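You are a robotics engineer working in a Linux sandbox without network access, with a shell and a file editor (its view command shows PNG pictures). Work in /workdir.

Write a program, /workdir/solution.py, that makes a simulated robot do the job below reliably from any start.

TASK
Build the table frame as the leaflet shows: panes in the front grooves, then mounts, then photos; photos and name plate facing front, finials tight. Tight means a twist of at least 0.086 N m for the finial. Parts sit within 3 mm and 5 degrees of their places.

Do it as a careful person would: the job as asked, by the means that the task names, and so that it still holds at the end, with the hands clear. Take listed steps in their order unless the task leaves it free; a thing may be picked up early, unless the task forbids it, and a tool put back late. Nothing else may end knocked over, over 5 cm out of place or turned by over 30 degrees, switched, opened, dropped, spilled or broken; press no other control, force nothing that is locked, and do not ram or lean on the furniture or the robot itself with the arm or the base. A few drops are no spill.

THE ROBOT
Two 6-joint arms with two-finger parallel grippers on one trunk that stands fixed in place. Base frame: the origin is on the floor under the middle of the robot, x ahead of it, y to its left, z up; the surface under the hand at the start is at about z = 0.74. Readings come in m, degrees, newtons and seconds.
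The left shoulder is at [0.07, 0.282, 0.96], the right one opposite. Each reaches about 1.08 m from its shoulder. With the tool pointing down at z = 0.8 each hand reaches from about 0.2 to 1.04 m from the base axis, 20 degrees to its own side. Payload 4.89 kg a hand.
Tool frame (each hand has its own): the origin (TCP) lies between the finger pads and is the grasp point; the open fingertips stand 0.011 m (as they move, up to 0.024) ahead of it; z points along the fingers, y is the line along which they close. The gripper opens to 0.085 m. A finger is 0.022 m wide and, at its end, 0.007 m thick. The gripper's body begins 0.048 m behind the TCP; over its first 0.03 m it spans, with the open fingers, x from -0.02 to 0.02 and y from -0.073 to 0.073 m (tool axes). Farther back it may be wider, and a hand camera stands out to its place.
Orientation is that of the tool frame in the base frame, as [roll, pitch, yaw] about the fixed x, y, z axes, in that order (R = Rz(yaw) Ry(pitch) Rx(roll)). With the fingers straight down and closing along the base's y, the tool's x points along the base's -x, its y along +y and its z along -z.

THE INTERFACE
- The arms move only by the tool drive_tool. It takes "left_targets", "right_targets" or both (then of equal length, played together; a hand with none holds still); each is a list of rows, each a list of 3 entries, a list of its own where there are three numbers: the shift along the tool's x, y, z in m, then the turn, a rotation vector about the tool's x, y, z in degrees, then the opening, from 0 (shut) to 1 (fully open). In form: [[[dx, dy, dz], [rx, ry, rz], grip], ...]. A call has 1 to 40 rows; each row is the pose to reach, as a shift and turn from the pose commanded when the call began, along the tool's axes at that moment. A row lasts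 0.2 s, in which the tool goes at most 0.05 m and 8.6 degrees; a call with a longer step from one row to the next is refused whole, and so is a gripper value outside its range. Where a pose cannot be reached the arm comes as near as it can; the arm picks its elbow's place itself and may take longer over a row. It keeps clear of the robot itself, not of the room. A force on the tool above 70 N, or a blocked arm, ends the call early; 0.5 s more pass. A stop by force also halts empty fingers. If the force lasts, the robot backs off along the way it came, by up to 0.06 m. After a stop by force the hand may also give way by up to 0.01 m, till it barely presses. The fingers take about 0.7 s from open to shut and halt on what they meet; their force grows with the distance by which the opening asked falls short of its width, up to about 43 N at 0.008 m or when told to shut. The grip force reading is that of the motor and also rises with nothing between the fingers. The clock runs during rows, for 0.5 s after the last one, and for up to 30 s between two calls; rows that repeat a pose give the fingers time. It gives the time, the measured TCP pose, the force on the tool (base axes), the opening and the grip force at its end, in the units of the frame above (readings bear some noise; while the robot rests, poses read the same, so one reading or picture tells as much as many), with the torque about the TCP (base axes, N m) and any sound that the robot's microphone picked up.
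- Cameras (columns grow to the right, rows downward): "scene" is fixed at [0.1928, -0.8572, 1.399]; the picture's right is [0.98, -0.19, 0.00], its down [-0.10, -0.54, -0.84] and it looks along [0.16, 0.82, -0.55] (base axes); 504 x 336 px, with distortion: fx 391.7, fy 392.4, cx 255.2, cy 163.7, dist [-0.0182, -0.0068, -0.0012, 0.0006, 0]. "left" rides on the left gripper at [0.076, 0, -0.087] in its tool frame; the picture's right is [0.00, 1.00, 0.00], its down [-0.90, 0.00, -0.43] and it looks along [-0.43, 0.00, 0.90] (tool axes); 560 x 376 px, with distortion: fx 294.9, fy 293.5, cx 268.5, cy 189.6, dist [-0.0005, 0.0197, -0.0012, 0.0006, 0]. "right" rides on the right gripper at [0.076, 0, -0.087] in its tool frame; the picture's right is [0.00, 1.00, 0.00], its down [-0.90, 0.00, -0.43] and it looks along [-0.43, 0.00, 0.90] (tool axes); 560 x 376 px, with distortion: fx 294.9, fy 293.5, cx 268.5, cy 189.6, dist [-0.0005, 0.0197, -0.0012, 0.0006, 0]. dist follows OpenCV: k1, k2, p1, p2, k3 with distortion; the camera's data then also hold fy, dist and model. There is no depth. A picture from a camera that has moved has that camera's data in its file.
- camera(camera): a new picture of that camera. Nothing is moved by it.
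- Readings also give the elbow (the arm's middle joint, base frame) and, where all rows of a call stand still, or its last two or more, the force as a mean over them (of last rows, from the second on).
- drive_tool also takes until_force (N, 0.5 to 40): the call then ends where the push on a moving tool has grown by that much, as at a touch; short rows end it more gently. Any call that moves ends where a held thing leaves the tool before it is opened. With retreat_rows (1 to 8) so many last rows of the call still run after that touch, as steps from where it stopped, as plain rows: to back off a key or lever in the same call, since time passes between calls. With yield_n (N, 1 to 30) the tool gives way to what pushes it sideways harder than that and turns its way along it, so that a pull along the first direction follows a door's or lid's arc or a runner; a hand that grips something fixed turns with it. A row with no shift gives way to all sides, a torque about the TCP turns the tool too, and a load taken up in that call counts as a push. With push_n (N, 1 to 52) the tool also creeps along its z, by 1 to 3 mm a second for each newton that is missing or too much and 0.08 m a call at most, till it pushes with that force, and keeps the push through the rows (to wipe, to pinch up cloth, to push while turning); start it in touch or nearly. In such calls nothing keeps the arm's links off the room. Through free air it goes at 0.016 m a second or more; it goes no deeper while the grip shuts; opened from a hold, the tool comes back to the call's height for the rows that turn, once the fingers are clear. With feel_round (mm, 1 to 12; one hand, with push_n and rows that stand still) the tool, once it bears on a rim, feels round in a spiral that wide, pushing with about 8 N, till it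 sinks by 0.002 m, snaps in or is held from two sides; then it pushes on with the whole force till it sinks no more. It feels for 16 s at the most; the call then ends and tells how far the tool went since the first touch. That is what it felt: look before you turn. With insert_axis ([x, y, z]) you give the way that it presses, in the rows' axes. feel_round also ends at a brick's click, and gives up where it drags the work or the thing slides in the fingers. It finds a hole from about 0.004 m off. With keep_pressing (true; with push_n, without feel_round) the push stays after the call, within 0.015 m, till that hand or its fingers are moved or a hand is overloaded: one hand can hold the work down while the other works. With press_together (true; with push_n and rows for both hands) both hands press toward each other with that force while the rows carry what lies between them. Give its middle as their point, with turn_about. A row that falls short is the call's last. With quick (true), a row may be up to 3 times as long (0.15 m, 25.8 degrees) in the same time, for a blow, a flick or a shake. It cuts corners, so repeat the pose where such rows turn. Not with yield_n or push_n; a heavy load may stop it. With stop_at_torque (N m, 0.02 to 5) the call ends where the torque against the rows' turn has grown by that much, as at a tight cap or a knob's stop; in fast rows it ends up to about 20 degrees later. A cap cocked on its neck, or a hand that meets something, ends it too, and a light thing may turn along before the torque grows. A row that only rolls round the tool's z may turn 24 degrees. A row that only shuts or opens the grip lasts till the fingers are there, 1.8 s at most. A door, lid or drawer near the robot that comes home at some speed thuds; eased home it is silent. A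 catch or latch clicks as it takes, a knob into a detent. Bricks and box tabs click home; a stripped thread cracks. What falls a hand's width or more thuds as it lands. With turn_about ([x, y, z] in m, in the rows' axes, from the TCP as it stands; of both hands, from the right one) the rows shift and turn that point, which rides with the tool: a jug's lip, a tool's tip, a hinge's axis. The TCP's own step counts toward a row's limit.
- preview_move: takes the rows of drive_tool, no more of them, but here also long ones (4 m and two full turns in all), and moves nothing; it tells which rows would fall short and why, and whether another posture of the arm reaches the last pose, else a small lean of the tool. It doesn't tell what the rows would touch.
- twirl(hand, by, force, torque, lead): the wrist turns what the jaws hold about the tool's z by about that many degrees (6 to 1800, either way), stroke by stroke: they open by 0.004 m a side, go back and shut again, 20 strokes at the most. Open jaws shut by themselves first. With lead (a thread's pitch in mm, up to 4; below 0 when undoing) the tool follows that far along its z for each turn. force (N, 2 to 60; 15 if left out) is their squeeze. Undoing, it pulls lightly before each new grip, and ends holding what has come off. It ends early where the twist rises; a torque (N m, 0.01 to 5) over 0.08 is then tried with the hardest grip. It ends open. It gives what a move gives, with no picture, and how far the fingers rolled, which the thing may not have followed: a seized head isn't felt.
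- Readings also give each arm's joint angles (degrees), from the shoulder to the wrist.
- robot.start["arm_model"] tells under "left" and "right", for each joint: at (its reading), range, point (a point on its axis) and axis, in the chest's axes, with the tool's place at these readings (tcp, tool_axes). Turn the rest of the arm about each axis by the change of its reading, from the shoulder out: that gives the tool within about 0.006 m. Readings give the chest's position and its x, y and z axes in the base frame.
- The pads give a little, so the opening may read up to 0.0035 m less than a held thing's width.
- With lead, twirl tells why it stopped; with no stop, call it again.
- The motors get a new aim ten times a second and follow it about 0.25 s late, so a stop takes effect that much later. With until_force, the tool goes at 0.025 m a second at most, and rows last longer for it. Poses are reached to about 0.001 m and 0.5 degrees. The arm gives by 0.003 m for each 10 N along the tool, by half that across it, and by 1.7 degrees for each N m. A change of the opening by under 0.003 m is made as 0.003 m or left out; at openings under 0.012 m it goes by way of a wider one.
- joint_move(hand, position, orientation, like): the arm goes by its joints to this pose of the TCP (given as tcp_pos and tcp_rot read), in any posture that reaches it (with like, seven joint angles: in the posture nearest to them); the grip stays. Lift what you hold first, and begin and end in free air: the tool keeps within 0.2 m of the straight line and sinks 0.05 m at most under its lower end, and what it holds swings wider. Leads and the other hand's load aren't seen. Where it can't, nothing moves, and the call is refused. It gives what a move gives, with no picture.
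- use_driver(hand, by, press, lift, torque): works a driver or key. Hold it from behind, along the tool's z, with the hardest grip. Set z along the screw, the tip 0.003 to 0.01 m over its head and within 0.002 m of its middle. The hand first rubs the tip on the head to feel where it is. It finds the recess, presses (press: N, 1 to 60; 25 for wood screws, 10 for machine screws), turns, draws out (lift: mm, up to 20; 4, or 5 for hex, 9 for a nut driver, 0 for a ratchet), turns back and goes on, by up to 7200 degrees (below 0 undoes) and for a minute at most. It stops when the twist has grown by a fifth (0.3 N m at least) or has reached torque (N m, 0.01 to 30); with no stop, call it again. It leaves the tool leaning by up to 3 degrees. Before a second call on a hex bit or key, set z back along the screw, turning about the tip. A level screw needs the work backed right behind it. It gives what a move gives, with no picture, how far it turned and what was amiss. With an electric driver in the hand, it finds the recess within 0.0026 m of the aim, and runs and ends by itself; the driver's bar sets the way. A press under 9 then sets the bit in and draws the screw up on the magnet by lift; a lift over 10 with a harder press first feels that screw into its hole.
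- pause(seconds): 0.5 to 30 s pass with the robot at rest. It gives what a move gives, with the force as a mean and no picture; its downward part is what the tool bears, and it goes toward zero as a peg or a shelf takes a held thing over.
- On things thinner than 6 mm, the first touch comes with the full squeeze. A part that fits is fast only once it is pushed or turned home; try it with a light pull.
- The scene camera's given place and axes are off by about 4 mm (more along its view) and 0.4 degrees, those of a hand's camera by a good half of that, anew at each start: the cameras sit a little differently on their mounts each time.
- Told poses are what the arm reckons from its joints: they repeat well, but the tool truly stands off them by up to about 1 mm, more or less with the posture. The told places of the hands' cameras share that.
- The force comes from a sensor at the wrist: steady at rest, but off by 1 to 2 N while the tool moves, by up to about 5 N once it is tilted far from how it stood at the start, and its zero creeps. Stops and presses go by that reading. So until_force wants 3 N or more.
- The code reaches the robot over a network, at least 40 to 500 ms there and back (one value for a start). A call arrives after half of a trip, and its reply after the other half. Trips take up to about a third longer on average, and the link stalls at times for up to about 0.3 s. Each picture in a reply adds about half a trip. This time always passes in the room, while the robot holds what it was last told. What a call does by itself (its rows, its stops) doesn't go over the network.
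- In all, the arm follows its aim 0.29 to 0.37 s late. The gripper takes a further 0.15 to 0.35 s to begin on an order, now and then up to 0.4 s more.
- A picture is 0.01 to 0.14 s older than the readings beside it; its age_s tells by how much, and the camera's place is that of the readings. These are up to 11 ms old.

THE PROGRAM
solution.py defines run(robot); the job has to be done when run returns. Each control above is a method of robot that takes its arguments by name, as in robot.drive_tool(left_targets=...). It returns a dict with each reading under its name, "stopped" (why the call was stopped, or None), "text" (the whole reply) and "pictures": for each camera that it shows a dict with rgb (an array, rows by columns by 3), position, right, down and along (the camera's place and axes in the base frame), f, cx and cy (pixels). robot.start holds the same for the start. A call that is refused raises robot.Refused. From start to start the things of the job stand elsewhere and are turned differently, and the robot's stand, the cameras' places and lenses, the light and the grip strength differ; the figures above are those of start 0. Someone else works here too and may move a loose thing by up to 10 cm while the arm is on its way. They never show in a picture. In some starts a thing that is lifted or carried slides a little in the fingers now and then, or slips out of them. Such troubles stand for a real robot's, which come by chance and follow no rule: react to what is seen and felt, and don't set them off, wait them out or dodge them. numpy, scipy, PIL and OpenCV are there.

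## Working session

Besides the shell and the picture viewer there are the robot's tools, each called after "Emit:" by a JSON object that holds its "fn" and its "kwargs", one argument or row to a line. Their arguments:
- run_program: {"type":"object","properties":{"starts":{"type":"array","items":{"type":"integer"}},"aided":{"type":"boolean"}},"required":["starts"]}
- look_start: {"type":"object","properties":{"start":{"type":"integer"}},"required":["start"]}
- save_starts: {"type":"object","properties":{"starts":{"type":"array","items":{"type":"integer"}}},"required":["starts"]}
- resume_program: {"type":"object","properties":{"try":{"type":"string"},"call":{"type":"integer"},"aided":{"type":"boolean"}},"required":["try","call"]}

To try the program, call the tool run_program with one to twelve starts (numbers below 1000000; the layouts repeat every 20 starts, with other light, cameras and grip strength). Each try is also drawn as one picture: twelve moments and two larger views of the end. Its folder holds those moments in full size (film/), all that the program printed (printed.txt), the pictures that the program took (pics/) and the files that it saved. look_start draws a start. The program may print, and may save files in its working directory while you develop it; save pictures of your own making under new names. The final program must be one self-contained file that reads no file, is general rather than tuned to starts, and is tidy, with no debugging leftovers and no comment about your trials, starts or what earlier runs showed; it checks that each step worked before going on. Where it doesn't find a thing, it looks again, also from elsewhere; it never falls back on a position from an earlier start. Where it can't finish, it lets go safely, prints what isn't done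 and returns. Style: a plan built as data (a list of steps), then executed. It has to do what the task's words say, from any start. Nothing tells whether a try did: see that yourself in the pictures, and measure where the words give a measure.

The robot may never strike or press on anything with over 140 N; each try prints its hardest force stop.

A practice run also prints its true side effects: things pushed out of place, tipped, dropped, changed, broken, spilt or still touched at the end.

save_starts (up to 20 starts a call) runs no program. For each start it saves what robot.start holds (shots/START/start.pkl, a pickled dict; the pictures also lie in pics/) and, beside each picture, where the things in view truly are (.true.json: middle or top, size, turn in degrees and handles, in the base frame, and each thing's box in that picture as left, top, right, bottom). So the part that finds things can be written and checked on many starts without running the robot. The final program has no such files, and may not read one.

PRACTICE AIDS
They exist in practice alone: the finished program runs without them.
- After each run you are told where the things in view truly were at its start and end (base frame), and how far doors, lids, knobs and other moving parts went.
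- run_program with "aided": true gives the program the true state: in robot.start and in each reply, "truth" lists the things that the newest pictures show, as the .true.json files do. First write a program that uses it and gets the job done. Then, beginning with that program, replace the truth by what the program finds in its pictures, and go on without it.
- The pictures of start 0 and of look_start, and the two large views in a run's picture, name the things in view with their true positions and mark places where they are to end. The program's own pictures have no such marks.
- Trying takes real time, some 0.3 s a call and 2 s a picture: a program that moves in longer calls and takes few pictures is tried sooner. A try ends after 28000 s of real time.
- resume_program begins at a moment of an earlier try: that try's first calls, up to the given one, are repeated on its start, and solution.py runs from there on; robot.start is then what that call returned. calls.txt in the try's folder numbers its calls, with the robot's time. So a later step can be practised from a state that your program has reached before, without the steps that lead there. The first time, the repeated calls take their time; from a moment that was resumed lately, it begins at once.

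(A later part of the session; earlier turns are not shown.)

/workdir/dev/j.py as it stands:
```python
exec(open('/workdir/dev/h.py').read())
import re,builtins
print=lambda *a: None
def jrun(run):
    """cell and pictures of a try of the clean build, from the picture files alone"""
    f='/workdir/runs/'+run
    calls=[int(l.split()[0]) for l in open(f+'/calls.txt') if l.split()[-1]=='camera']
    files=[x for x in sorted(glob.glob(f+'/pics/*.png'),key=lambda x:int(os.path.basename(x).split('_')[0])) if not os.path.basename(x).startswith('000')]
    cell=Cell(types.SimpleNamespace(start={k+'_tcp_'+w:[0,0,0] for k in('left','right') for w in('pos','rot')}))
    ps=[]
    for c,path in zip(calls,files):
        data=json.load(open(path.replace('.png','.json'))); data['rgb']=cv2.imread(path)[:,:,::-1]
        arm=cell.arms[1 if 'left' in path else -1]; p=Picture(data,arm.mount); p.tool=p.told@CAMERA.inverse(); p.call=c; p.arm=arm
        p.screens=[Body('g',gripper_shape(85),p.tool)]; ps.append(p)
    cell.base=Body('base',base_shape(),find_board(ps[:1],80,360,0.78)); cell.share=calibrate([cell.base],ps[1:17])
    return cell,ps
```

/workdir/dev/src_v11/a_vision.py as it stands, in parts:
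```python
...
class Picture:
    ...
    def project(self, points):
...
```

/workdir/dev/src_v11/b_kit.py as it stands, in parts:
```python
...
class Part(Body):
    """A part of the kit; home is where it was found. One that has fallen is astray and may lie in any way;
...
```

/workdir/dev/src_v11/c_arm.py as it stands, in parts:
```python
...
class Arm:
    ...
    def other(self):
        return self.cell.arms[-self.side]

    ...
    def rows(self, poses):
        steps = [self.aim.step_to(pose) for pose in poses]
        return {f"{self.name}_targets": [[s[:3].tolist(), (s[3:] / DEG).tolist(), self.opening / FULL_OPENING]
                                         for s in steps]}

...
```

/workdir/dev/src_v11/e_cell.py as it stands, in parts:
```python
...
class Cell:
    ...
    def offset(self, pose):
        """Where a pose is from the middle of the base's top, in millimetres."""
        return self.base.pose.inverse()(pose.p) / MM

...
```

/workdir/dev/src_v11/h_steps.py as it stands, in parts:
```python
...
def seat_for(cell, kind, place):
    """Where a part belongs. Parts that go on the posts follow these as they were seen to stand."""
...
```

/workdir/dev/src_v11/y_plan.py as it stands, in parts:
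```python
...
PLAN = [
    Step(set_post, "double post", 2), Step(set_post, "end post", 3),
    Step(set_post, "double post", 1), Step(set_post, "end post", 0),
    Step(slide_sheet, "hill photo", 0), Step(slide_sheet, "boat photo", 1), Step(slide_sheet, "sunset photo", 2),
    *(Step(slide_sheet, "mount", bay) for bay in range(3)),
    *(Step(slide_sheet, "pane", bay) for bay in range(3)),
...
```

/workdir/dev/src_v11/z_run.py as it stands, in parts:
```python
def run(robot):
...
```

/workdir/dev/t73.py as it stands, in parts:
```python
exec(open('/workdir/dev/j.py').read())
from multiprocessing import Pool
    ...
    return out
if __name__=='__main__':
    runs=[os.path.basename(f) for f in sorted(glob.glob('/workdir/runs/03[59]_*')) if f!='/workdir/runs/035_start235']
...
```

View /tmp/v.png

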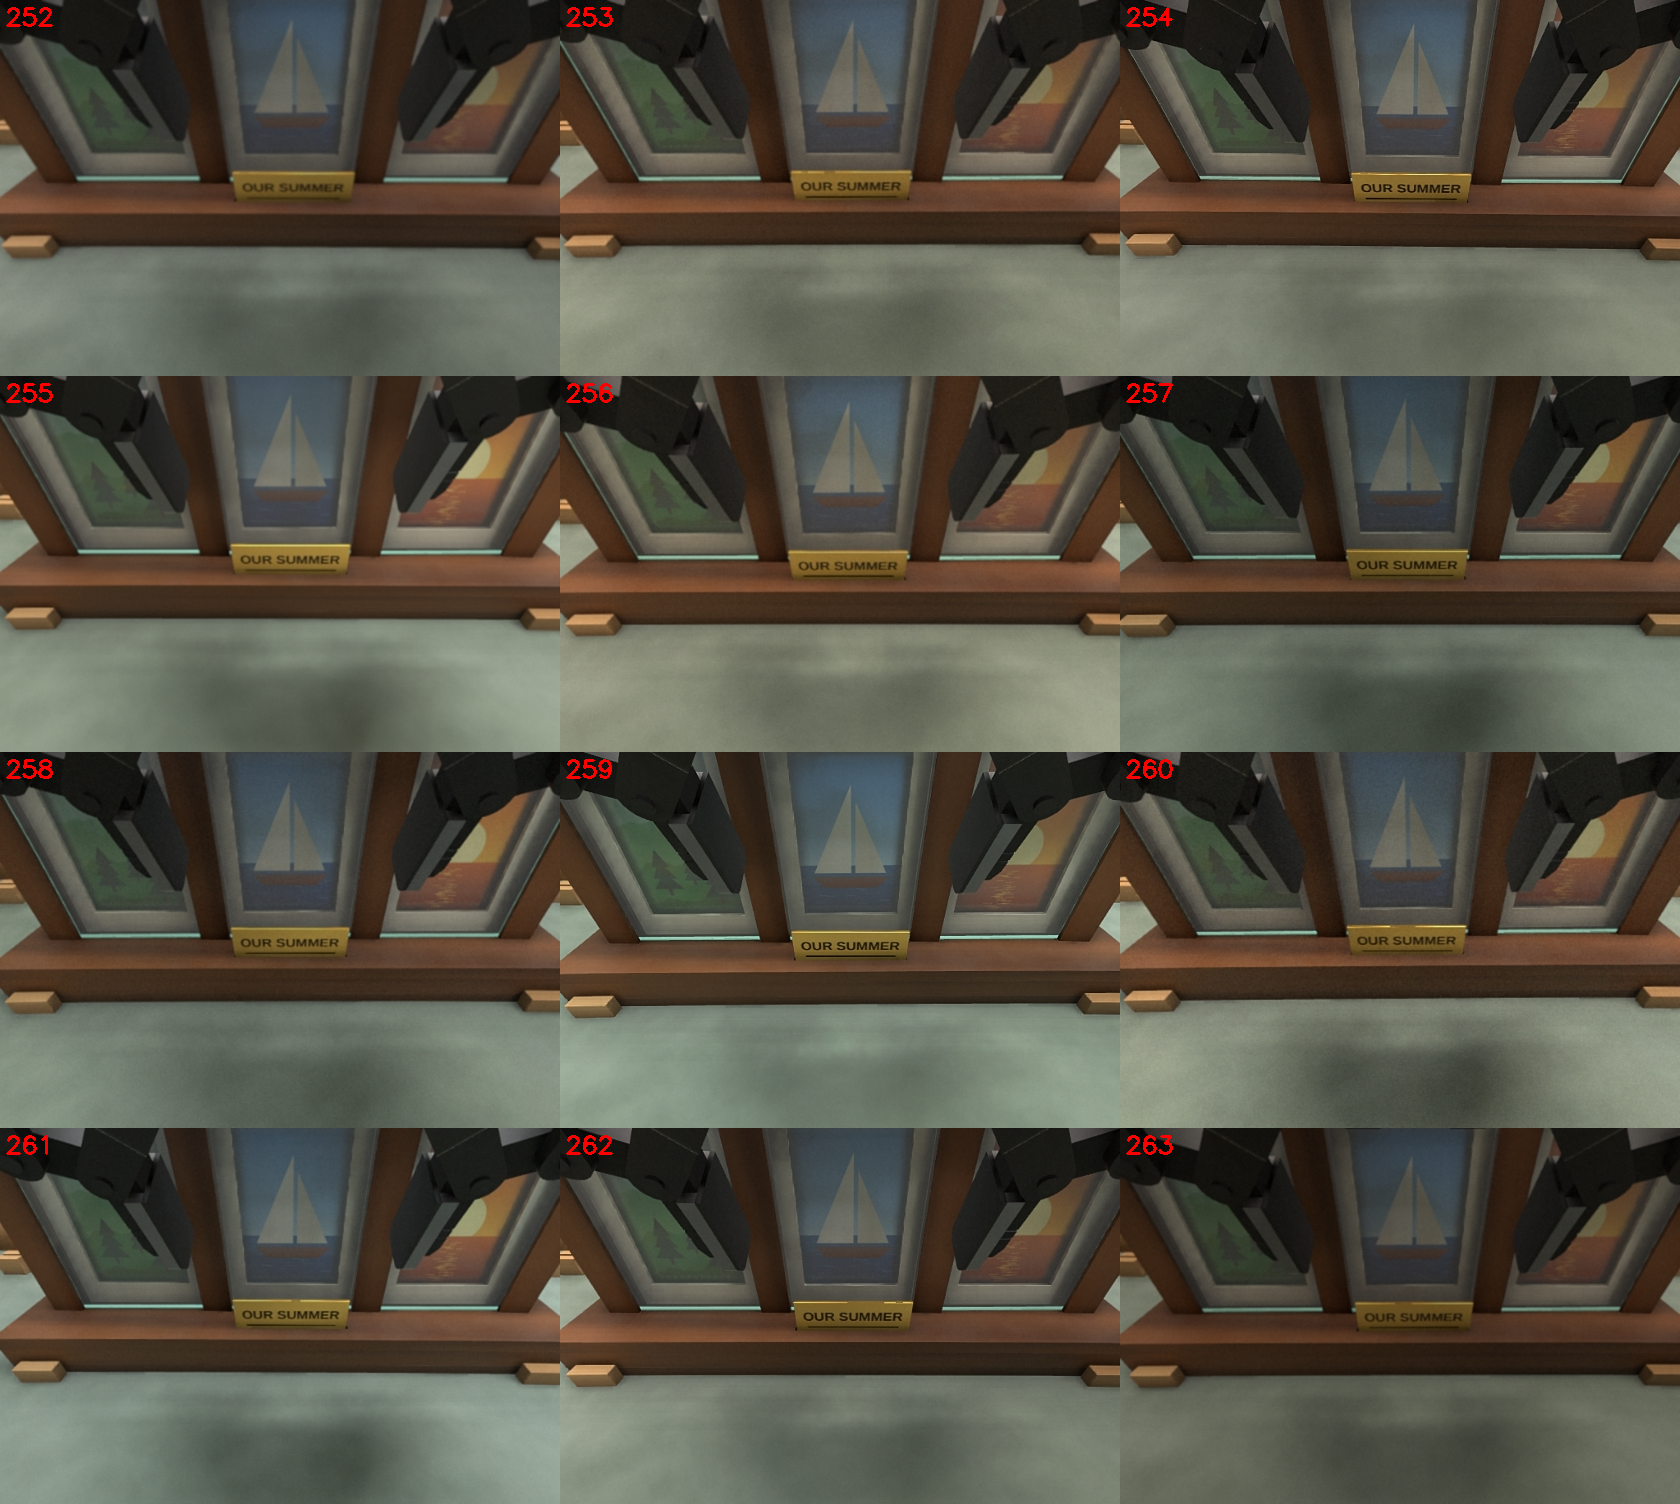

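```bash
cd /workdir && cat > dev/t75.py <<'E'
exec(open('/workdir/dev/j.py').read())
from multiprocessing import Pool
def one(run):
    cell,ps=jrun(run)
    for step in PLAN[:14]:
        cell.built[step.kind,step.place]=Part(step.kind,seat_for(cell,step.kind,step.place))
    seats=[seat_for(cell,'finial',k) for k in range(4)]
    lines=[l.split() for l in open('/workdir/runs/%s/calls.txt'%run)]
    last=max(int(l[0]) for l in lines if l[-1]=='twirl')
    pair=[p for p in ps if p.call>last][:2]; p=pair[1]
    px=p.project(np.array([s.p for s in seats])); im=p.rgb[:,:,::-1]
    tiles=[cv2.resize(cv2.getRectSubPix(im,(64,64),(float(x),float(y))),(128,128),interpolation=cv2.INTER_CUBIC)[::-1,::-1] for x,y in px]
    row=np.hstack(tiles).copy(); cv2.putText(row,run[-3:],(3,18),0,0.6,(0,0,255),2)
    return row
if __name__=='__main__':
    runs=[os.path.basename(f) for f in sorted(glob.glob('/workdir/runs/047_*'))]
    with Pool(2) as p: rows=p.map(one,runs)
    cv2.imwrite('/tmp/v.png',np.hstack([np.vstack(rows[:6]),np.vstack(rows[6:])]))
E
OMP_NUM_THREADS=1 python3 dev/t75.py; python3 - <<'E'
import glob,os,cv2,numpy as np
ims=[]
for s,cs in ((258,(701,703,735,737,768,770)),(261,(725,727,756,758,788,790))):
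    f='runs/047_start%d'%s
    calls=[int(l.split()[0]) for l in open(f+'/calls.txt') if l.split()[-1]=='camera']
    files=[x for x in sorted(glob.glob(f+'/pics/*.png'),key=lambda x:int(os.path.basename(x).split('_')[0])) if not os.path.basename(x).startswith('000')]
    m=dict(zip(calls,files))
    for c in cs:
        im=cv2.imread(m[c])[::-1,::-1][40:300,100:460].copy(); cv2.putText(im,'%d %d'%(s,c),(5,20),0,0.6,(0,0,255),2); ims.append(im)
cv2.imwrite('/tmp/w.png',np.vstack([np.hstack([ims[i],ims[i+1],ims[i+6],ims[i+7]]) for i in (0,2,4)]))
E
```

```text
(no output)
```

View /tmp/v.png

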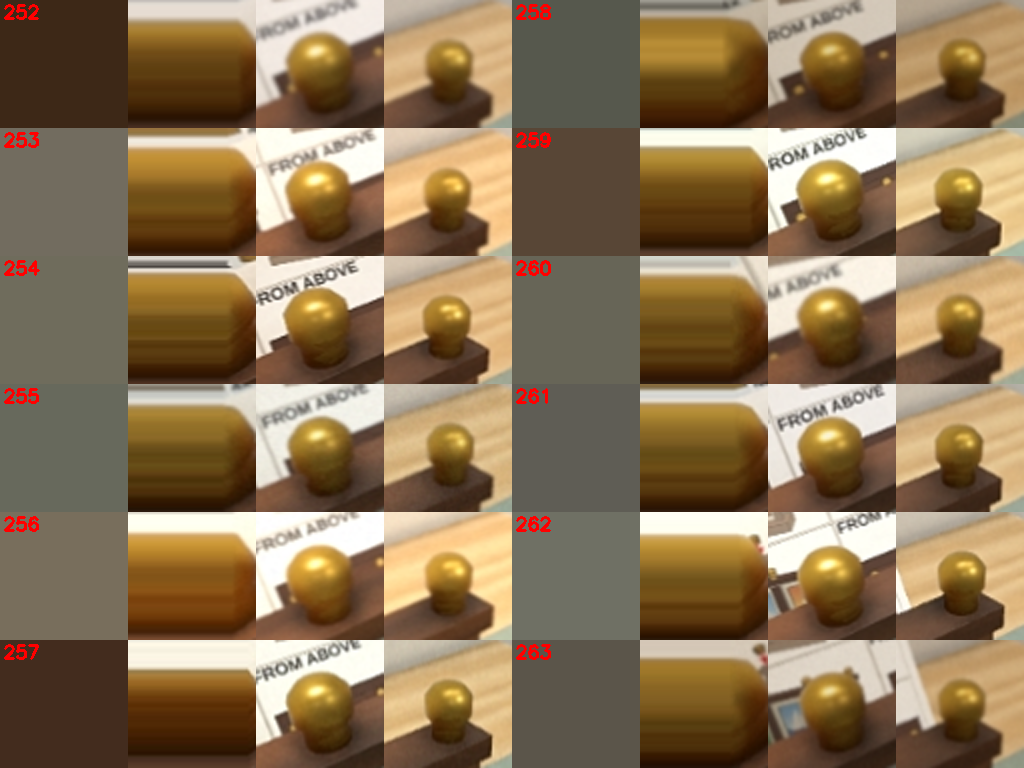

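View /tmp/w.png

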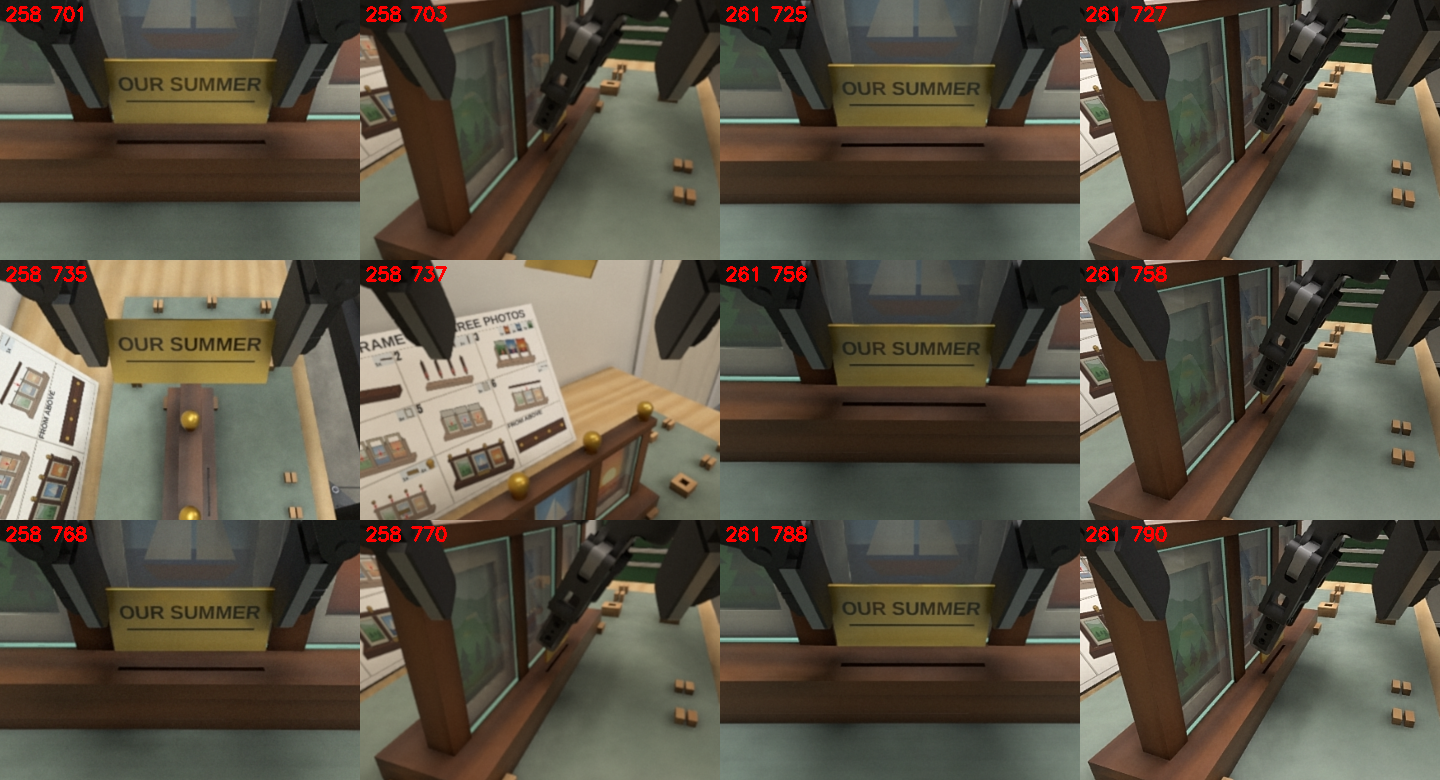

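```bash
cd /workdir && cat > dev/t76.py <<'E'
exec(open('/workdir/dev/j.py').read())
from multiprocessing import Pool
def one(run):
    cell,ps=jrun(run)
    idx=[i for i,p in enumerate(ps) if i>25 and np.linalg.norm(cell.offset(p.told)*(1,p.arm.side,1)-(-120,270,150))<8]
    lines=[l.split() for l in open('/workdir/runs/%s/calls.txt'%run)]
    return '%s plate watches %d  arm %s calls %s'%(run,len(idx)-1,ps[idx[-1]].arm.other.name,[ps[i].call for i in idx][:20])
if __name__=='__main__':
    runs=[os.path.basename(f) for f in sorted(glob.glob('/workdir/runs/03[59]_*')+glob.glob('/workdir/runs/047_*')) if f!='/workdir/runs/035_start235']
    with Pool(2) as p:
        for o in p.imap(one,runs): builtins.print(o,flush=True)
E
OMP_NUM_THREADS=1 timeout 500 python3 dev/t76.py; for f in runs/02[3-4]*/dbg.txt runs/038*/dbg.txt runs/041*/dbg.txt; do echo $f $(sed -n '/STEP name plate/,$p' $f | grep probe | awk '{print $2 $3 $4}' | tr '\n' ' '); done
```

```text
035_start228 plate watches 1  arm left calls [623, 635]
035_start229 plate watches 1  arm right calls [636, 647]
035_start230 plate watches 2  arm right calls [562, 570, 582]
035_start231 plate watches 1  arm right calls [566, 577]
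035_start232 plate watches 1  arm right calls [668, 679]
035_start233 plate watches 1  arm left calls [627, 643]
035_start234 plate watches 12  arm left calls [674, 682, 689, 698, 705, 712, 719, 726, 734, 741, 781, 791, 803]
035_start236 plate watches 1  arm left calls [537, 548]
035_start237 plate watches 1  arm right calls [558, 570]
035_start238 plate watches 4  arm left calls [580, 587, 594, 601, 613]
035_start239 plate watches 1  arm right calls [608, 619]
039_start240 plate watches 1  arm left calls [635, 647]
039_start241 plate watches 1  arm right calls [595, 606]
039_start242 plate watches 1  arm left calls [544, 555]
039_start243 plate watches 1  arm right calls [561, 573]
039_start244 plate watches 1  arm left calls [571, 584]
039_start245 plate watches 1  arm right calls [561, 573]
039_start246 plate watches 1  arm left calls [552, 565]
039_start247 plate watches 1  arm right calls [811, 824]
039_start248 plate watches 1  arm left calls [637, 649]
039_start249 plate watches 1  arm left calls [588, 601]
039_start250 plate watches 1  arm right calls [578, 589]
039_start251 plate watches 1  arm right calls [583, 595]
047_start252 plate watches 1  arm left calls [721, 732]
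047_start253 plate watches 1  arm left calls [603, 614]
047_start254 plate watches 4  arm left calls [595, 603, 611, 618, 629]
047_start255 plate watches 1  arm right calls [670, 681]
047_start256 plate watches 1  arm left calls [560, 571]
047_start257 plate watches 1  arm right calls [543, 555]
047_start258 plate watches 18  arm right calls [647, 655, 662, 672, 681, 688, 696, 703, 711, 720, 743, 752, 761, 770, 777, 784, 792, 799, 810]
047_start259 plate watches 1  arm left calls [581, 593]
047_start260 plate watches 1  arm right calls [619, 630]
047_start261 plate watches 12  arm right calls [720, 727, 734, 742, 751, 758, 767, 775, 782, 790, 813, 820, 833]
047_start262 plate watches 2  arm left calls [553, 560, 571]
047_start263 plate watches 1  arm left calls [646, 659]
runs/023_start208/dbg.txt (0,0)True (0,0)True (0.5,0)True (-0.5,0)True (0,0.8)True (0,-0.8)True (1,0)True (-1,0)True (0,0)False
runs/023_start209/dbg.txt (0,0)False
runs/023_start210/dbg.txt (0,0)False
runs/023_start211/dbg.txt (0,0)False
runs/023_start212/dbg.txt (0,0)False
runs/023_start213/dbg.txt (0,0)False
runs/023_start214/dbg.txt (0,0)False
runs/023_start215/dbg.txt (0,0)False
runs/024_start216/dbg.txt (0,0)False
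runs/024_start217/dbg.txt (0,0)False
runs/024_start218/dbg.txt (0,0)False
runs/024_start219/dbg.txt (0,0)False
runs/024_start220/dbg.txt (0,0)False
runs/024_start221/dbg.txt (0,0)False
runs/024_start222/dbg.txt (0,0)False
runs/024_start223/dbg.txt (0,0)False
runs/024_start224/dbg.txt (0,0)False
runs/024_start225/dbg.txt (0,0)False
runs/024_start226/dbg.txt (0,0)False
runs/024_start227/dbg.txt (0,0)False
runs/038_start233/dbg.txt (0,0)False
runs/038_start235/dbg.txt (0,0)True (0,0)True (0.5,0)True (-0.5,0)True (0,0.8)False
runs/041_start251/dbg.txt (0,0)False
```

```bash
cd /workdir && for r in 023_start208 038_start235 038_start233; do echo == $r; sed -n '/STEP name plate/,$p' runs/$r/dbg.txt | cut -c1-150; done; for f in runs/02[3-4]*/dbg.txt; do sed -n '/STEP name plate/,$p' $f | grep watch | head -1; done
```

```text
== 023_start208
STEP name plate 0 557
  inspect name plate 0.8 [-163.1    -0.48  -29.85] [-0.09 -0.58 -0.13  0.   -0.    0.03]
  room 3.0 left [ -6.24   0.    31.45   0.   158.     0.  ] (85, 70) [ 0.37  0.   -0.93]
  take name plate 70.0 [-0.7   0.23  0.16  0.1  -0.3  -0.01] [ 0.9 -1.5  1.6] 27.8
  watch 0.95 [ 0.53  0.08  0.3   0.06 -0.64 -0.03] 70.0 570
  steady 0 False [ 0.03 -0.02 -0.57  0.16 -0.09  0.1 ]
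  probe (0, 0) True [ 0.23 -0.07  8.33  0.06 -0.09  0.06] [ 0.6 -1.6  1.9]
  watch 0.94 [ 0.01  0.09 -0.08  0.05 -0.55 -0.04] 70.0 577
  steady 0 False [-0.21  0.   -0.19 -0.19 -0.08 -0.03]
  probe (0, 0) True [-0.31 -0.14  8.81 -0.1  -0.08  0.01] [ 1.5 -1.1  2.2]
  watch 0.94 [-0.16 -0.08  0.07 -0.03 -0.23  0.02] 70.0 584
  steady 0 True [ 0.34 -0.26  8.42 -0.05  0.13  0.1 ]
  probe (0.5, 0) True [ 0.84 -0.26 20.42 -0.05  0.13  0.1 ] [ 0.6 -1.8  1. ]
  watch 0.95 [-0.14  0.03  0.13  0.04 -0.2  -0.04] 70.0 590
  steady 0 False [ 0.04 -0.09 -0.09 -0.1   0.01 -0.01]
  probe (-0.5, 0) True [-1.16 -0.34  8.61 -0.01  0.01 -0.07] [ 0.8 -1.8  2. ]
  watch 0.94 [ 0.05 -0.04  0.01 -0.04 -0.    0.02] 70.0 597
  steady 0 True [ 1.16  0.22  8.59 -0.12 -0.05  0.01]
  probe (0, 0.8) True [ 1.16  1.02 20.59 -0.12 -0.05  0.01] [-0.2 -1.9  2. ]
  watch 0.95 [-0.23 -0.15  0.1  -0.02 -0.23  0.01] 70.0 603
  steady 0 True [-0.36  0.    8.99  0.43  0.07  0.03]
  probe (0, -0.8) True [-0.36 -0.8  20.99  0.43  0.07  0.03] [ 0.1 -0.9  2.1]
  watch 0.94 [ 0.12  0.11 -0.09  0.04  0.08 -0.04] 70.0 609
  steady 0 True [-0.49  0.19  8.71  0.    0.19  0.04]
  probe (1, 0) True [ 0.51  0.19 20.71  0.    0.19  0.04] [ 0.2 -1.4  1.7]
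  watch 0.96 [ 0.16  0.05 -0.01 -0.03 -0.    0.  ] 70.0 615
  steady 1 False [ 0.13  0.07  0.14 -0.16 -0.14 -0.  ]
  probe (-1, 0) True [-0.82  0.02  8.85 -0.07 -0.24 -0.07] [ 1.2 -1.5  1.7]
  watch 0.95 [ 0.11  0.   -0.07  0.    0.1  -0.01] 70.0 623
  steady 0 False [ 0.02 -0.17 -0.12 -0.09 -0.01 -0.01]
  probe (0, 0) False [ 0.51 -0.07  1.87 -0.09 -0.01 -0.01] [ 0.3 -1.3  1.2]
  lower [ 0.26 -0.32 -0.12  0.01 -0.11 -0.08] [ 1.1 -1.5  2.2]
  confirm name plate 0.71 [-1.12 -0.09  0.69  0.25  8.75 -0.04] 634 1816.3
name plate 1: the name plate does not sit right
  VIEWS 'name plate' [640, 642, 644, 646, 648, 651, 653, 655, 657, 659, 661]
  guess 0.77 [ 0.48 -0.38 -1.46 -0.18 -0.42 -0.11]
  sought name plate [-27.52  -0.38 -10.46] [-0.18 -0.42 -0.12] True
UNDONE []
== 038_start235
STEP name plate 0 615
  inspect name plate 0.82 [-163.47    0.28  -29.33] [-0.63  0.08  0.48 -0.    0.   -0.26]
  room 3.0 left [ -7.56   0.    31.84   0.   153.     0.  ] (85, 70) [ 0.45 -0.   -0.89]
  take name plate 70.0 [-0.06 -0.01 -0.1  -0.15 -0.   -0.09] [-0.7  2.4  0.2] 31.8
  watch 0.91 [-0.63  0.17  0.32  0.01  0.38 -0.02] 70.0 629
  steady 0 False [-0.01 -0.17  0.14 -0.21  0.    0.14]
  probe (0, 0) True [-0.32 -0.13  9.84 -0.12  0.    0.09] [-0.2 -0.1  1. ]
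  watch 0.8 [-0.26  0.28  0.21 -0.02 -0.04 -0.01] 70.0 636
  steady 0 False [-0.4   0.01 -0.25 -0.06 -0.15  0.14]
  probe (0, 0) True [-0.6  -0.35  9.86  0.03 -0.15  0.08] [-0.6  0.4  1.1]
  watch 0.79 [-0.12  0.16  0.18  0.02 -0.11 -0.02] 70.0 643
  steady 5 False [-0.14 -0.29 -0.19  0.29  0.12 -0.46]
  probe (0.5, 0) True [ 0.72 -0.18 10.22  0.12  0.02 -0.45] [-0.1  1.3  1.6]
  watch 0.79 [ 0.92 -0.22 -0.81  0.12 -0.59 -0.07] 70.0 655
  steady 0 False [-0.   -0.25 -0.31 -0.17 -0.22  0.05]
  probe (-0.5, 0) True [-0.55 -0.59  9.2  -0.43 -0.32  0.11] [0.1 0.8 0.5]
  watch 0.83 [ 0.16 -0.09  0.15 -0.04 -0.18  0.08] 70.0 662
  steady 0 False [ 0.19  0.26 -0.45  0.5   0.12  0.16]
  probe (0, 0.8) False [-0.12  0.96  1.65  0.5   0.12  0.16] [0.2 1.4 0.4]
  lower [-0.23  1.1   0.53  0.41  0.32  0.12] [0.5 0.8 1.4]
  confirm name plate 0.77 [ 0.21  0.55 -0.16  0.29  0.24  0.15] 673 1863.7
UNDONE []
== 038_start233
STEP name plate 0 619
  inspect name plate 0.81 [-162.93   -0.54  -29.47] [ 0.1  -0.63  0.27 -0.   -0.   -0.33]
  room 3.0 left [ -7.56   0.    31.84   0.   153.     0.  ] (85, 70) [ 0.45 -0.   -0.89]
  take name plate 70.0 [ 0.17 -0.12 -0.66  0.12  0.1   0.04] [ 1.4  0.1 -0.8] 25.8
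  watch 0.89 [-0.41  0.04  0.16  0.03 -0.03  0.04] 70.0 633
  steady 2 False [-0.07 -0.24 -0.27 -0.15 -0.07 -0.27]
  probe (0, 0) False [ 0.04  0.02  1.73 -0.06 -0.07 -0.23] [ 1.8 -0.5 -1.2]
  lower [ 0.14 -0.48  0.13 -0.06 -0.07 -0.23] [ 2.1 -0.6 -0.4]
  confirm name plate 0.78 [ 0.3  -0.4  -0.34  0.11 -0.04 -0.13] 646 1919.0
UNDONE []
  watch 0.95 [ 0.53  0.08  0.3   0.06 -0.64 -0.03] 70.0 570
  watch 0.96 [ 0.28  0.01 -0.02 -0.08 -0.81  0.12] 69.9 658
  watch 0.93 [ 0.14  0.06 -0.14  0.01 -0.48  0.01] 70.0 547
  watch 0.93 [ 0.23  0.22 -0.47  0.19 -0.28 -0.03] 69.9 632
  watch 0.94 [ 0.13  0.06  0.39 -0.02 -0.59  0.01] 70.1 625
  watch 0.95 [ 0.78 -0.08 -0.12 -0.05 -0.74  0.02] 69.9 588
  watch 0.95 [ 0.26 -0.17  0.16 -0.09 -0.78  0.05] 69.9 731
  watch 0.93 [ 0.75  0.1  -0.09  0.02 -0.49  0.01] 70.0 567
  watch 0.93 [ 0.03  0.03  0.31 -0.06  0.34  0.07] 70.0 543
  watch 0.94 [-0.13  0.25 -0.33  0.15  0.09 -0.08] 69.9 524
  watch 0.95 [-0.01  0.02  0.35  0.    0.16  0.04] 69.9 553
  watch 0.94 [-0.12  0.11  0.24 -0.14  0.25  0.11] 69.8 553
  watch 0.86 [-0.3   0.07  0.6  -0.04  0.43  0.03] 69.9 592
  watch 0.85 [-0.15  0.05  0.09 -0.09  0.07  0.11] 70.0 674
  watch 0.93 [-0.44 -0.04  0.79  0.2   0.32 -0.04] 69.9 521
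  watch 0.89 [ 0.38 -0.15 -0.16 -0.12 -0.04  0.13] 70.0 653
  watch 0.75 [ 0.14 -0.25  0.03 -0.1  -0.02  0.04] 70.1 646
  watch 0.94 [ 0.01  0.09  0.75  0.13  0.28 -0.1 ] 69.9 551
  watch 0.8 [ 0.21 -0.12  0.12  0.08 -0.27  0.01] 69.9 522
  watch 0.96 [-0.19  0.2   0.12  0.17  0.07 -0.09] 70.0 561
```

```bash
cd /workdir && cmp solution.py dev/final_v11.py && echo same && wc solution.py && python -m py_compile solution.py && echo compiled && grep -n "#D\|open(\|truth\|pickle\|imwrite" solution.py | head; ls; ls -t runs 2>/dev/null | head
```

```text
same
  2215  13545 108221 solution.py
compiled
__pycache__
dev
pics
runs
shots
solution.py
src
start0
v
047_start258
047_start261
047_start252
047_start263
047_start255
047_start260
047_start262
047_start253
047_start254
047_start257
```

```bash
cd /workdir && sed -n 1,420p solution.py
```

```text
"""Build the table frame for three photos, in the leaflet's order: posts, photos (back grooves), mounts
(middle grooves), panes (front grooves), top rail, finials and name plate.

The hand cameras find the base and the parts by laying edge models of them on the pictures. One hand carries a
part while the other watches it; it is felt into its seat, let go and checked there. A part that slips or is
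moved is looked for again, picked up as it lies and passed from hand to hand till it is the right way round.
The steps are the list PLAN at the end of the file.
"""
import contextlib
import copy
import functools
import itertools
from collections import namedtuple

import cv2
import numpy as np
from scipy import ndimage
from scipy.spatial import cKDTree
from scipy.spatial.distance import cdist
from scipy.spatial.transform import Rotation

MM = 0.001
DEG = np.pi / 180
EX, EY, EZ = np.eye(3)


# ---------------------------------------------------------------- geometry

def turn(axis, degrees):
    return Rotation.from_rotvec(np.multiply(axis, degrees * DEG)).as_matrix()


def rotvec(R):
    return Rotation.from_matrix(R).as_rotvec()


def unit(v):
    return v / np.maximum(np.linalg.norm(v, axis=-1, keepdims=True), 1e-12)


def angle_between(a, b):
    return np.arccos(np.clip(a @ b, -1, 1)) / DEG


def swing(a, b):
    """The shortest turn that takes the direction a to the direction b."""
    return turn(unit(np.cross(a, b)), angle_between(a, b))


def mm(*values):
    return np.array(values, float) * MM


class Pose:
    """A place p and an orientation R; a @ b chains two poses, a(points) maps points."""

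    def __init__(self, p=(0, 0, 0), R=None):
        self.p = np.array(p, float)
        self.R = np.eye(3) if R is None else np.array(R, float)

    def __matmul__(self, other):
        return Pose(self(other.p), self.R @ other.R)

    def __call__(self, points):
        return np.asarray(points, float) @ self.R.T + self.p

    def inverse(self):
        return Pose(-self.R.T @ self.p, self.R.T)

    def shifted(self, shift):
        return Pose(self.p + shift, self.R)

    def at_height(self, z):
        return Pose([*self.p[:2], z], self.R)

    def nudged(self, step):
        """Shifted and turned by six small numbers, given along its own axes."""
        return self @ Pose(step[:3], Rotation.from_rotvec(step[3:]).as_matrix())

    def step_to(self, other):
        relative = self.inverse() @ other
        return np.concatenate([relative.p, rotvec(relative.R)])

    def own_steps(self, steps):
        """Steps of the frame that this pose is given in, as steps along its own axes."""
        shifts = steps[:, :3] + Rotation.from_rotvec(steps[:, 3:]).apply(self.p) - self.p
        return np.c_[shifts @ self.R, steps[:, 3:] @ self.R]

    @property
    def yaw(self):
        return np.arctan2(self.R[1, 0], self.R[0, 0]) / DEG

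    @property
    def tilt(self):
        return angle_between(self.R[:, 2], EZ)

    def near(self, other, shift, angle):
        step = self.step_to(other)
        return np.linalg.norm(step[:3]) < shift * MM and np.linalg.norm(step[3:]) < angle * DEG


def spread(shift, angle):
    """Six standard deviations, from millimetres and degrees."""
    return np.concatenate([np.broadcast_to(shift, 3) * MM, np.broadcast_to(angle, 3) * DEG])


class Shape:
    """Points along the edges of a thing, and the blocks that it is made of (built in mm)."""

    def __init__(self, clear=False):
        self.clear = clear
        self.points = np.zeros((0, 3))
        self.tangents = np.zeros((0, 3))
        self.blocks = np.zeros((0, 2, 3))

    def add(self, points, tangents):
        self.points = np.vstack([self.points, points * MM])
        self.tangents = np.vstack([self.tangents, np.broadcast_to(tangents, points.shape)])
        return self

    def line(self, a, b, gap):
        a, b = np.array(a, float), np.array(b, float)
        count = max(1, round(np.linalg.norm(b - a) / gap))
        return self.add(a + np.outer((np.arange(count) + 0.5) / count, b - a), unit(b - a))

    def loop(self, corners, gap):
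        for a, b in zip(corners, corners[1:] + corners[:1]):
            self.line(a, b, gap)
        return self

    def rectangle(self, x, y, z, half_x, half_y, gap):
        signs = ((-1, -1), (1, -1), (1, 1), (-1, 1))
        return self.loop([(x + i * half_x, y + j * half_y, z) for i, j in signs], gap)

    def circle(self, centre, radius, count):
        angles = np.arange(count) * 2 * np.pi / count
        spokes = np.outer(np.cos(angles), EX) + np.outer(np.sin(angles), EY)
        return self.add(np.array(centre) + radius * spokes, np.cross(EZ, spokes))

    def prism(self, outline, low, high, gap, upright_gap):
        for z in (low, high):
            self.loop([(x, y, z) for x, y in outline], gap)
        for x, y in outline:
            self.line((x, y, low), (x, y, high), upright_gap)
        return self

    def block(self, low, high):
        self.blocks = np.concatenate([self.blocks, np.sort([low, high], axis=0)[None] * MM])
        return self

    def box(self, half_x, half_y, low, high, gap):
        outline = [(-half_x, -half_y), (half_x, -half_y), (half_x, half_y), (-half_x, half_y)]
        return self.prism(outline, low, high, gap, gap)

    def solid_box(self, half_x, half_y, low, high, gap):
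        return self.box(half_x, half_y, low, high, gap).block((-half_x, -half_y, low), (half_x, half_y, high))

    def bulk(self):
        """Points all over its surface."""
        faces = [self.points]
        for low, high in self.blocks:
            ticks = [np.linspace(a, b, int((b - a) / (5 * MM)) + 2) for a, b in zip(low, high)]
            points = np.stack(np.meshgrid(*ticks), axis=-1).reshape(-1, 3)
            faces.append(points[((points == low) | (points == high)).any(axis=1)])
        return np.vstack(faces)

    def distance(self, points):
        """From its blocks to the nearest of the points."""
        outside = np.maximum(self.blocks[:, :1] - points, points - self.blocks[:, 1:]).clip(0)
        return np.sqrt((outside * outside).sum(axis=-1).min(initial=1))

    def depth(self, points):
        """How far the deepest of the points lies within its blocks."""
        return np.minimum(points - self.blocks[:, :1], self.blocks[:, 1:] - points).min(axis=-1).max(initial=-1)

    def edges(self, eye):
        return self.points, self.tangents

    def hides(self, eye, points):
        """Which points lie behind a block as seen from eye (all in the shape's axes)."""
        if self.clear or not len(self.blocks):
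            return np.zeros(len(points), bool)
        rays = points - eye
        rays[np.abs(rays) < 1e-9] = 1e-9
        shrunk = self.blocks + np.array([[0.03 * MM], [-0.03 * MM]])
        reach = (shrunk[:, :, None, :] - eye) / rays
        enter, leave = reach.min(axis=1).max(axis=2), reach.max(axis=1).min(axis=2)
        return ((enter < leave) & (enter < 1) & (leave > 0)).any(axis=0)


class TurnedShape(Shape):
    """A solid of revolution about z from its profile [(z, radius), ...]; its only edge is its outline."""

    def __init__(self, profile):
        super().__init__()
        self.profile = np.array(profile, float) * MM
        corners = np.vstack([(self.profile[0, 0], 0), self.profile])
        slopes = np.arctan2(*np.diff(corners, axis=0).T[::-1])
        rings = []
        for i, (a, b) in enumerate(zip(corners[1:], corners[2:])):
            rings += [(*a, slope) for slope in np.arange(slopes[i], slopes[i + 1], -8 * DEG)]
            rings += [(*(a + t * (b - a)), slopes[i + 1]) for t in np.arange(0, 1, MM / np.linalg.norm(b - a))]
        z, radius, slope = np.array(rings).T[:, :, None, None]
        angles = np.arange(0, 360, 6) * DEG
        spokes = np.outer(np.cos(angles), EX) + np.outer(np.sin(angles), EY)
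        self.skin = z * EZ + radius * spokes
        self.normals = np.cos(slope) * spokes - np.sin(slope) * EZ
        self.points = self.skin[::3, ::4].reshape(-1, 3)

    def edges(self, eye):
        facing = ((eye - self.skin) * self.normals).sum(axis=-1) > 0
        rim = facing != np.roll(facing, 1, axis=1)
        rim[1:] |= facing[1:] != facing[:-1]
        points, normals = self.skin[rim], self.normals[rim]
        path = points + np.arange(1, 25, 2)[:, None, None] * MM * unit(eye - points)
        radius = np.interp(path[..., 2], *self.profile.T, left=0, right=0)
        free = (np.linalg.norm(path[..., :2], axis=-1) > radius - 0.3 * MM).all(axis=0)
        return points[free], unit(np.cross(normals, eye - points))[free]


class Body:
    def __init__(self, name, shape, pose):
        self.name, self.shape, self.pose = name, shape, pose

    @property
    def bulk(self):
        return self.pose(self.shape.bulk)

    def own(self, points):
        """The points in its own axes."""
        return self.pose.inverse()(points)


# ---------------------------------------------------------------- pictures

class Picture:
    """One picture of a hand camera. mount.pose corrects its told place, slack the arm's own error."""

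    def __init__(self, data, mount, screens=()):
        axes = np.array([data["right"], data["down"], data["along"]], float).T
        self.told = Pose(data["position"], Rotation.from_matrix(axes).as_matrix())
        self.mount, self.screens = mount, list(screens)
        self.slack = Body("slack", None, Pose())
        self.focal = np.array([data["f"], data.get("fy", data["f"])])
        self.centre = np.array([data["cx"], data["cy"]])
        self.dist = np.array(data.get("dist", np.zeros(5)), float)
        self.rgb = np.array(data["rgb"], np.uint8)
        self.size = np.array(self.rgb.shape[1::-1])

    def layers(self):
        """Its brightness and two tints."""
        red, green, blue = cv2.split(np.float32(self.rgb))
        light = 0.3 * red + 0.59 * green + 0.11 * blue
        tints = [cv2.GaussianBlur(t, (0, 0), 0.7) for t in (0.8 * (red - green), 0.5 * (blue - light))]
        return [cv2.GaussianBlur(light, (0, 0), 0.5), *tints]

    @functools.lru_cache(20)
    def splines(self):
        return [ndimage.spline_filter(layer, output=np.float32) for layer in self.layers()]

    @functools.lru_cache(14)
    def slopes(self, blur):
        """How steeply the blurred layers rise along the rows and along the columns."""
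        layers, offsets = cv2.merge(self.layers()), np.arange(-7, 8)
        bell = cv2.getGaussianKernel(len(offsets), blur).ravel()
        ramp = bell * offsets / blur ** 2 * np.hypot(blur, 1)
        return cv2.sepFilter2D(layers, -1, ramp, bell), cv2.sepFilter2D(layers, -1, bell, ramp)

    @property
    def pose(self):
        return self.told @ self.mount.pose @ self.slack.pose

    @property
    def drift(self):
        """What takes a told pose of the hand to its true one."""
        return self.pose @ (self.told @ self.mount.pose).inverse()

    def project(self, points):
        local = self.pose.inverse()(points)
        depth = np.maximum(local[..., 2], 1e-3)
        x, y = np.clip(local[..., 0] / depth, -3, 3), np.clip(local[..., 1] / depth, -3, 3)
        k1, k2, p1, p2, k3 = self.dist
        r = np.minimum(x * x + y * y, 2.0)
        gain = 1 + r * (k1 + r * (k2 + r * k3))
        bent = np.stack([x * gain + 2 * p1 * x * y + p2 * (r + 2 * x * x),
                         y * gain + 2 * p2 * x * y + p1 * (r + 2 * y * y)], axis=-1)
        return bent * self.focal + self.centre

    def segments(self):
        """Its straight edges, each as the two rays to its ends."""
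        detector, found = cv2.createLineSegmentDetector(), [np.zeros((0, 1, 4))]
        light, *tints = self.layers()
        for layer in (light, *(2 * t + 128 for t in tints)):
            lines = detector.detect(layer.clip(0, 255).astype(np.uint8))[0]
            found += [] if lines is None else [lines]
        ends = np.vstack(found).reshape(-1, 2, 2)
        ends = ends[np.linalg.norm(ends[:, 1] - ends[:, 0], axis=1) > 15]
        plain = cv2.undistortPoints(((ends - self.centre) / self.focal).reshape(-1, 1, 2), np.eye(3), self.dist)
        return unit(np.dstack([plain.reshape(-1, 2, 2), np.ones((len(ends), 2))]) @ self.pose.R.T)

    def inside(self, pixels, border=3):
        return ((pixels > border) & (pixels < self.size - 1 - border)).all(axis=-1)

    def sees(self, points, others=()):
        seen = self.inside(self.project(points))
        eye = self.pose.p
        for body in [*self.screens, *others]:
            seen[seen] = ~body.shape.hides(body.own(eye), body.own(points[seen]))
        return seen

    def colours(self, points):
        pixels = np.clip(np.rint(self.project(points)).astype(int), 0, self.size - 1)
        return self.rgb[pixels[..., 1], pixels[..., 0]].astype(float)

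    def edge_samples(self, body, others=()):
        """The body's edge points in view (own axes), with the picture's unit normals to the edges."""
        points, tangents = body.shape.edges(body.own(self.pose.p))
        seen = self.sees(body.pose(points), [body] + [b for b in others if b is not body])
        points, tangents = points[seen], tangents[seen]
        along = self.project(body.pose(points + MM * tangents)) - self.project(body.pose(points))
        long_enough = np.linalg.norm(along, axis=1) > 0.15
        return points[long_enough], unit(along[long_enough])[:, ::-1] * (1, -1)

    def edge_pixels(self, bodies, others):
        """Where the edge points of these bodies show, with the normals to the edges."""
        samples = [(body, *self.edge_samples(body, others)) for body in bodies]
        return (np.vstack([self.project(body.pose(points)) for body, points, _ in samples]),
                np.vstack([normals for _, _, normals in samples]))

    def edge_strength(self, pixels, normals, blur):
        """From 0 to 1: how clearly an edge with these normals runs through these pixels (a table of them)."""
        by_x, by_y = (cv2.remap(slope, np.float32(pixels), None, cv2.INTER_LINEAR) for slope in self.slopes(blur))
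        nx, ny = np.float32(normals[..., :1]), np.float32(normals[..., 1:])
        across = np.linalg.norm(by_x * nx + by_y * ny, axis=-1)
        along = np.linalg.norm(by_x * ny - by_y * nx, axis=-1)
        clear = np.maximum(across - along, 0)
        return clear / (clear + 5) * self.inside(pixels, 1)

    def nearest_edges(self, pixels, normals, reach):
        """How far along each normal the likeliest edge lies (pixels), and its strength from 0 to 1."""
        offsets = np.arange(-np.ceil(2 * reach) - 1.5, np.ceil(2 * reach) + 1.6, 0.5)
        tangents = normals[:, ::-1] * (1, -1)
        grid = (pixels[:, None, None] + offsets[None, :, None, None] * normals[:, None, None]
                + np.array([-1.0, 0.0, 1.0])[None, None, :, None] * tangents[:, None, None])
        profiles = np.stack([ndimage.map_coordinates(s, [grid[..., 1], grid[..., 0]], prefilter=False,
                                                     mode="nearest").mean(axis=2) for s in self.splines()], -1)
        slope = np.linalg.norm(profiles[:, 2:] - profiles[:, :-2], axis=-1)
        before, here, after = slope[:, :-2], slope[:, 1:-1], slope[:, 2:]
        offsets = offsets[2:-2]
        merit = ((here >= before) & (here > after)) * here / (here + 10) * np.exp(-0.5 * (offsets / reach) ** 2)
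        pick = np.arange(len(pixels)), merit.argmax(axis=1)
        a, b, c = before[pick], here[pick], after[pick]
        fraction = np.clip(0.5 * (a - c) / np.minimum(a - 2 * b + c, -1e-6), -0.5, 0.5)
        return offsets[pick[1]] + 0.5 * fraction, (merit[pick] > 0) * b * b / (b * b + 16)


def edge_scores(pictures, points, tangents, blur):
    """For each row of a table of edge points: how clearly these edges show in the pictures, from 0 to 1."""
    total, views = np.zeros(len(points)), np.zeros(len(points))
    tangents = np.broadcast_to(tangents, points.shape)
    for picture in pictures:
        seen = np.flatnonzero(picture.sees(points.mean(axis=1)))
        for rows in np.array_split(seen, points[seen].size // 200000 + 1) if len(seen) else []:
            pixels = picture.project(points[rows])
            normals = unit(picture.project(points[rows] + MM * tangents[rows]) - pixels)[..., ::-1] * (1, -1)
            total[rows] += picture.edge_strength(pixels, normals, blur).mean(axis=1)
            views[rows] += picture.inside(pixels, 1).mean(axis=1)
    return total / (views + 0.5)


def line_scores(pictures, lines):
    spans = lines[:, 1:] - lines[:, :1]
    return edge_scores(pictures, lines[:, :1] + np.linspace(0.1, 0.9, 6)[:, None] * spans, unit(spans), 0.8)


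def space_lines(pictures):
    """For each straight edge in the pictures, the line in space (two ends) that they agree on best."""
    segments, lines = [picture.segments() for picture in pictures], []
    for picture, own in zip(pictures, segments):
        eye, sources, guesses = picture.pose.p, [], []
        for other, theirs in zip(pictures, segments):
            normals, width = np.cross(theirs[:, 0], theirs[:, 1]), (theirs[:, 0] * theirs[:, 1]).sum(axis=1)
            depths = ((normals @ (other.pose.p - eye)) / (own @ normals.T + 1e-12)).transpose(0, 2, 1)
            mine, their = np.nonzero(((depths > 0.08) & (depths < 0.8)).all(axis=2))
            ends = eye + own[mine] * depths[mine, their, :, None]
            toward = unit(ends.mean(axis=1, keepdims=True) - other.pose.p)
            overlap = ((toward * theirs[their]).sum(axis=-1) > width[their, None]).all(axis=1)
            sources.append(mine[overlap])
            guesses.append(ends[overlap])
        sources, guesses = np.concatenate(sources), np.vstack(guesses)
        order = np.argsort(-line_scores(pictures, guesses))
        lines.append(guesses[order[np.unique(sources[order], return_index=True)[1]]])
    return np.vstack(lines)


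def search(body, pictures, steps, others=(), blur=1.0):
    """Move the body by that one of the steps (rows of six, own axes) where its edges show best."""
    turns = Rotation.from_rotvec(steps[:, 3:]).as_matrix()
    score, count = np.zeros(len(steps)), 0
    for picture in pictures:
        points, normals = picture.edge_samples(body, others)
        if not len(points):
            continue
        stride = len(points) // 250 + 1
        for part in np.array_split(np.arange(len(steps)), len(steps) // 300 + 1):
            moved = points[::stride] @ turns[part].transpose(0, 2, 1) + steps[part, None, :3]
            strength = picture.edge_strength(picture.project(body.pose(moved)), normals[::stride], blur)
            score[part] += stride * strength.sum(axis=1)
        count += len(points)
    if count:
        body.pose = body.pose.nudged(steps[score.argmax()])
    return score.max() / max(count, 1)


def grid(**ranges):
    """All steps within +-reach at the given spacing: x, y, z in mm and roll, pitch, yaw in degrees."""
    axes = []
    for name, scale in zip(("x", "y", "z", "roll", "pitch", "yaw"), spread(1, 1)):
        reach, spacing = ranges.get(name, (0, 1))
```

```bash
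cd /workdir && ls v | head -100; ls v | wc -l; ls v | grep -i "leaf"; ls runs/047_start258 runs/047_start258/pics | head -60
```

```text
a.png
a0.png
a1.png
b.png
c.png
scene0.png
scene1.png
scene2.png
scene3.png
scene4.png
10
runs/047_start258:
calls.txt
film
film.png
pics
printed.txt
solution.py

runs/047_start258/pics:
000_left.json
000_left.png
000_right.json
000_right.png
000_scene.json
000_scene.png
004_left.json
004_left.png
006_left.json
006_left.png
009_left.json
009_left.png
011_left.json
011_left.png
014_left.json
014_left.png
016_left.json
016_left.png
018_left.json
018_left.png
021_left.json
021_left.png
023_left.json
023_left.png
027_right.json
027_right.png
030_right.json
030_right.png
032_right.json
032_right.png
035_right.json
035_right.png
037_right.json
037_right.png
039_right.json
039_right.png
042_right.json
042_right.png
044_right.json
044_right.png
048_left.json
048_left.png
051_left.json
051_left.png
053_left.json
053_left.png
057_right.json
057_right.png
060_right.json
060_right.png
062_right.json
```

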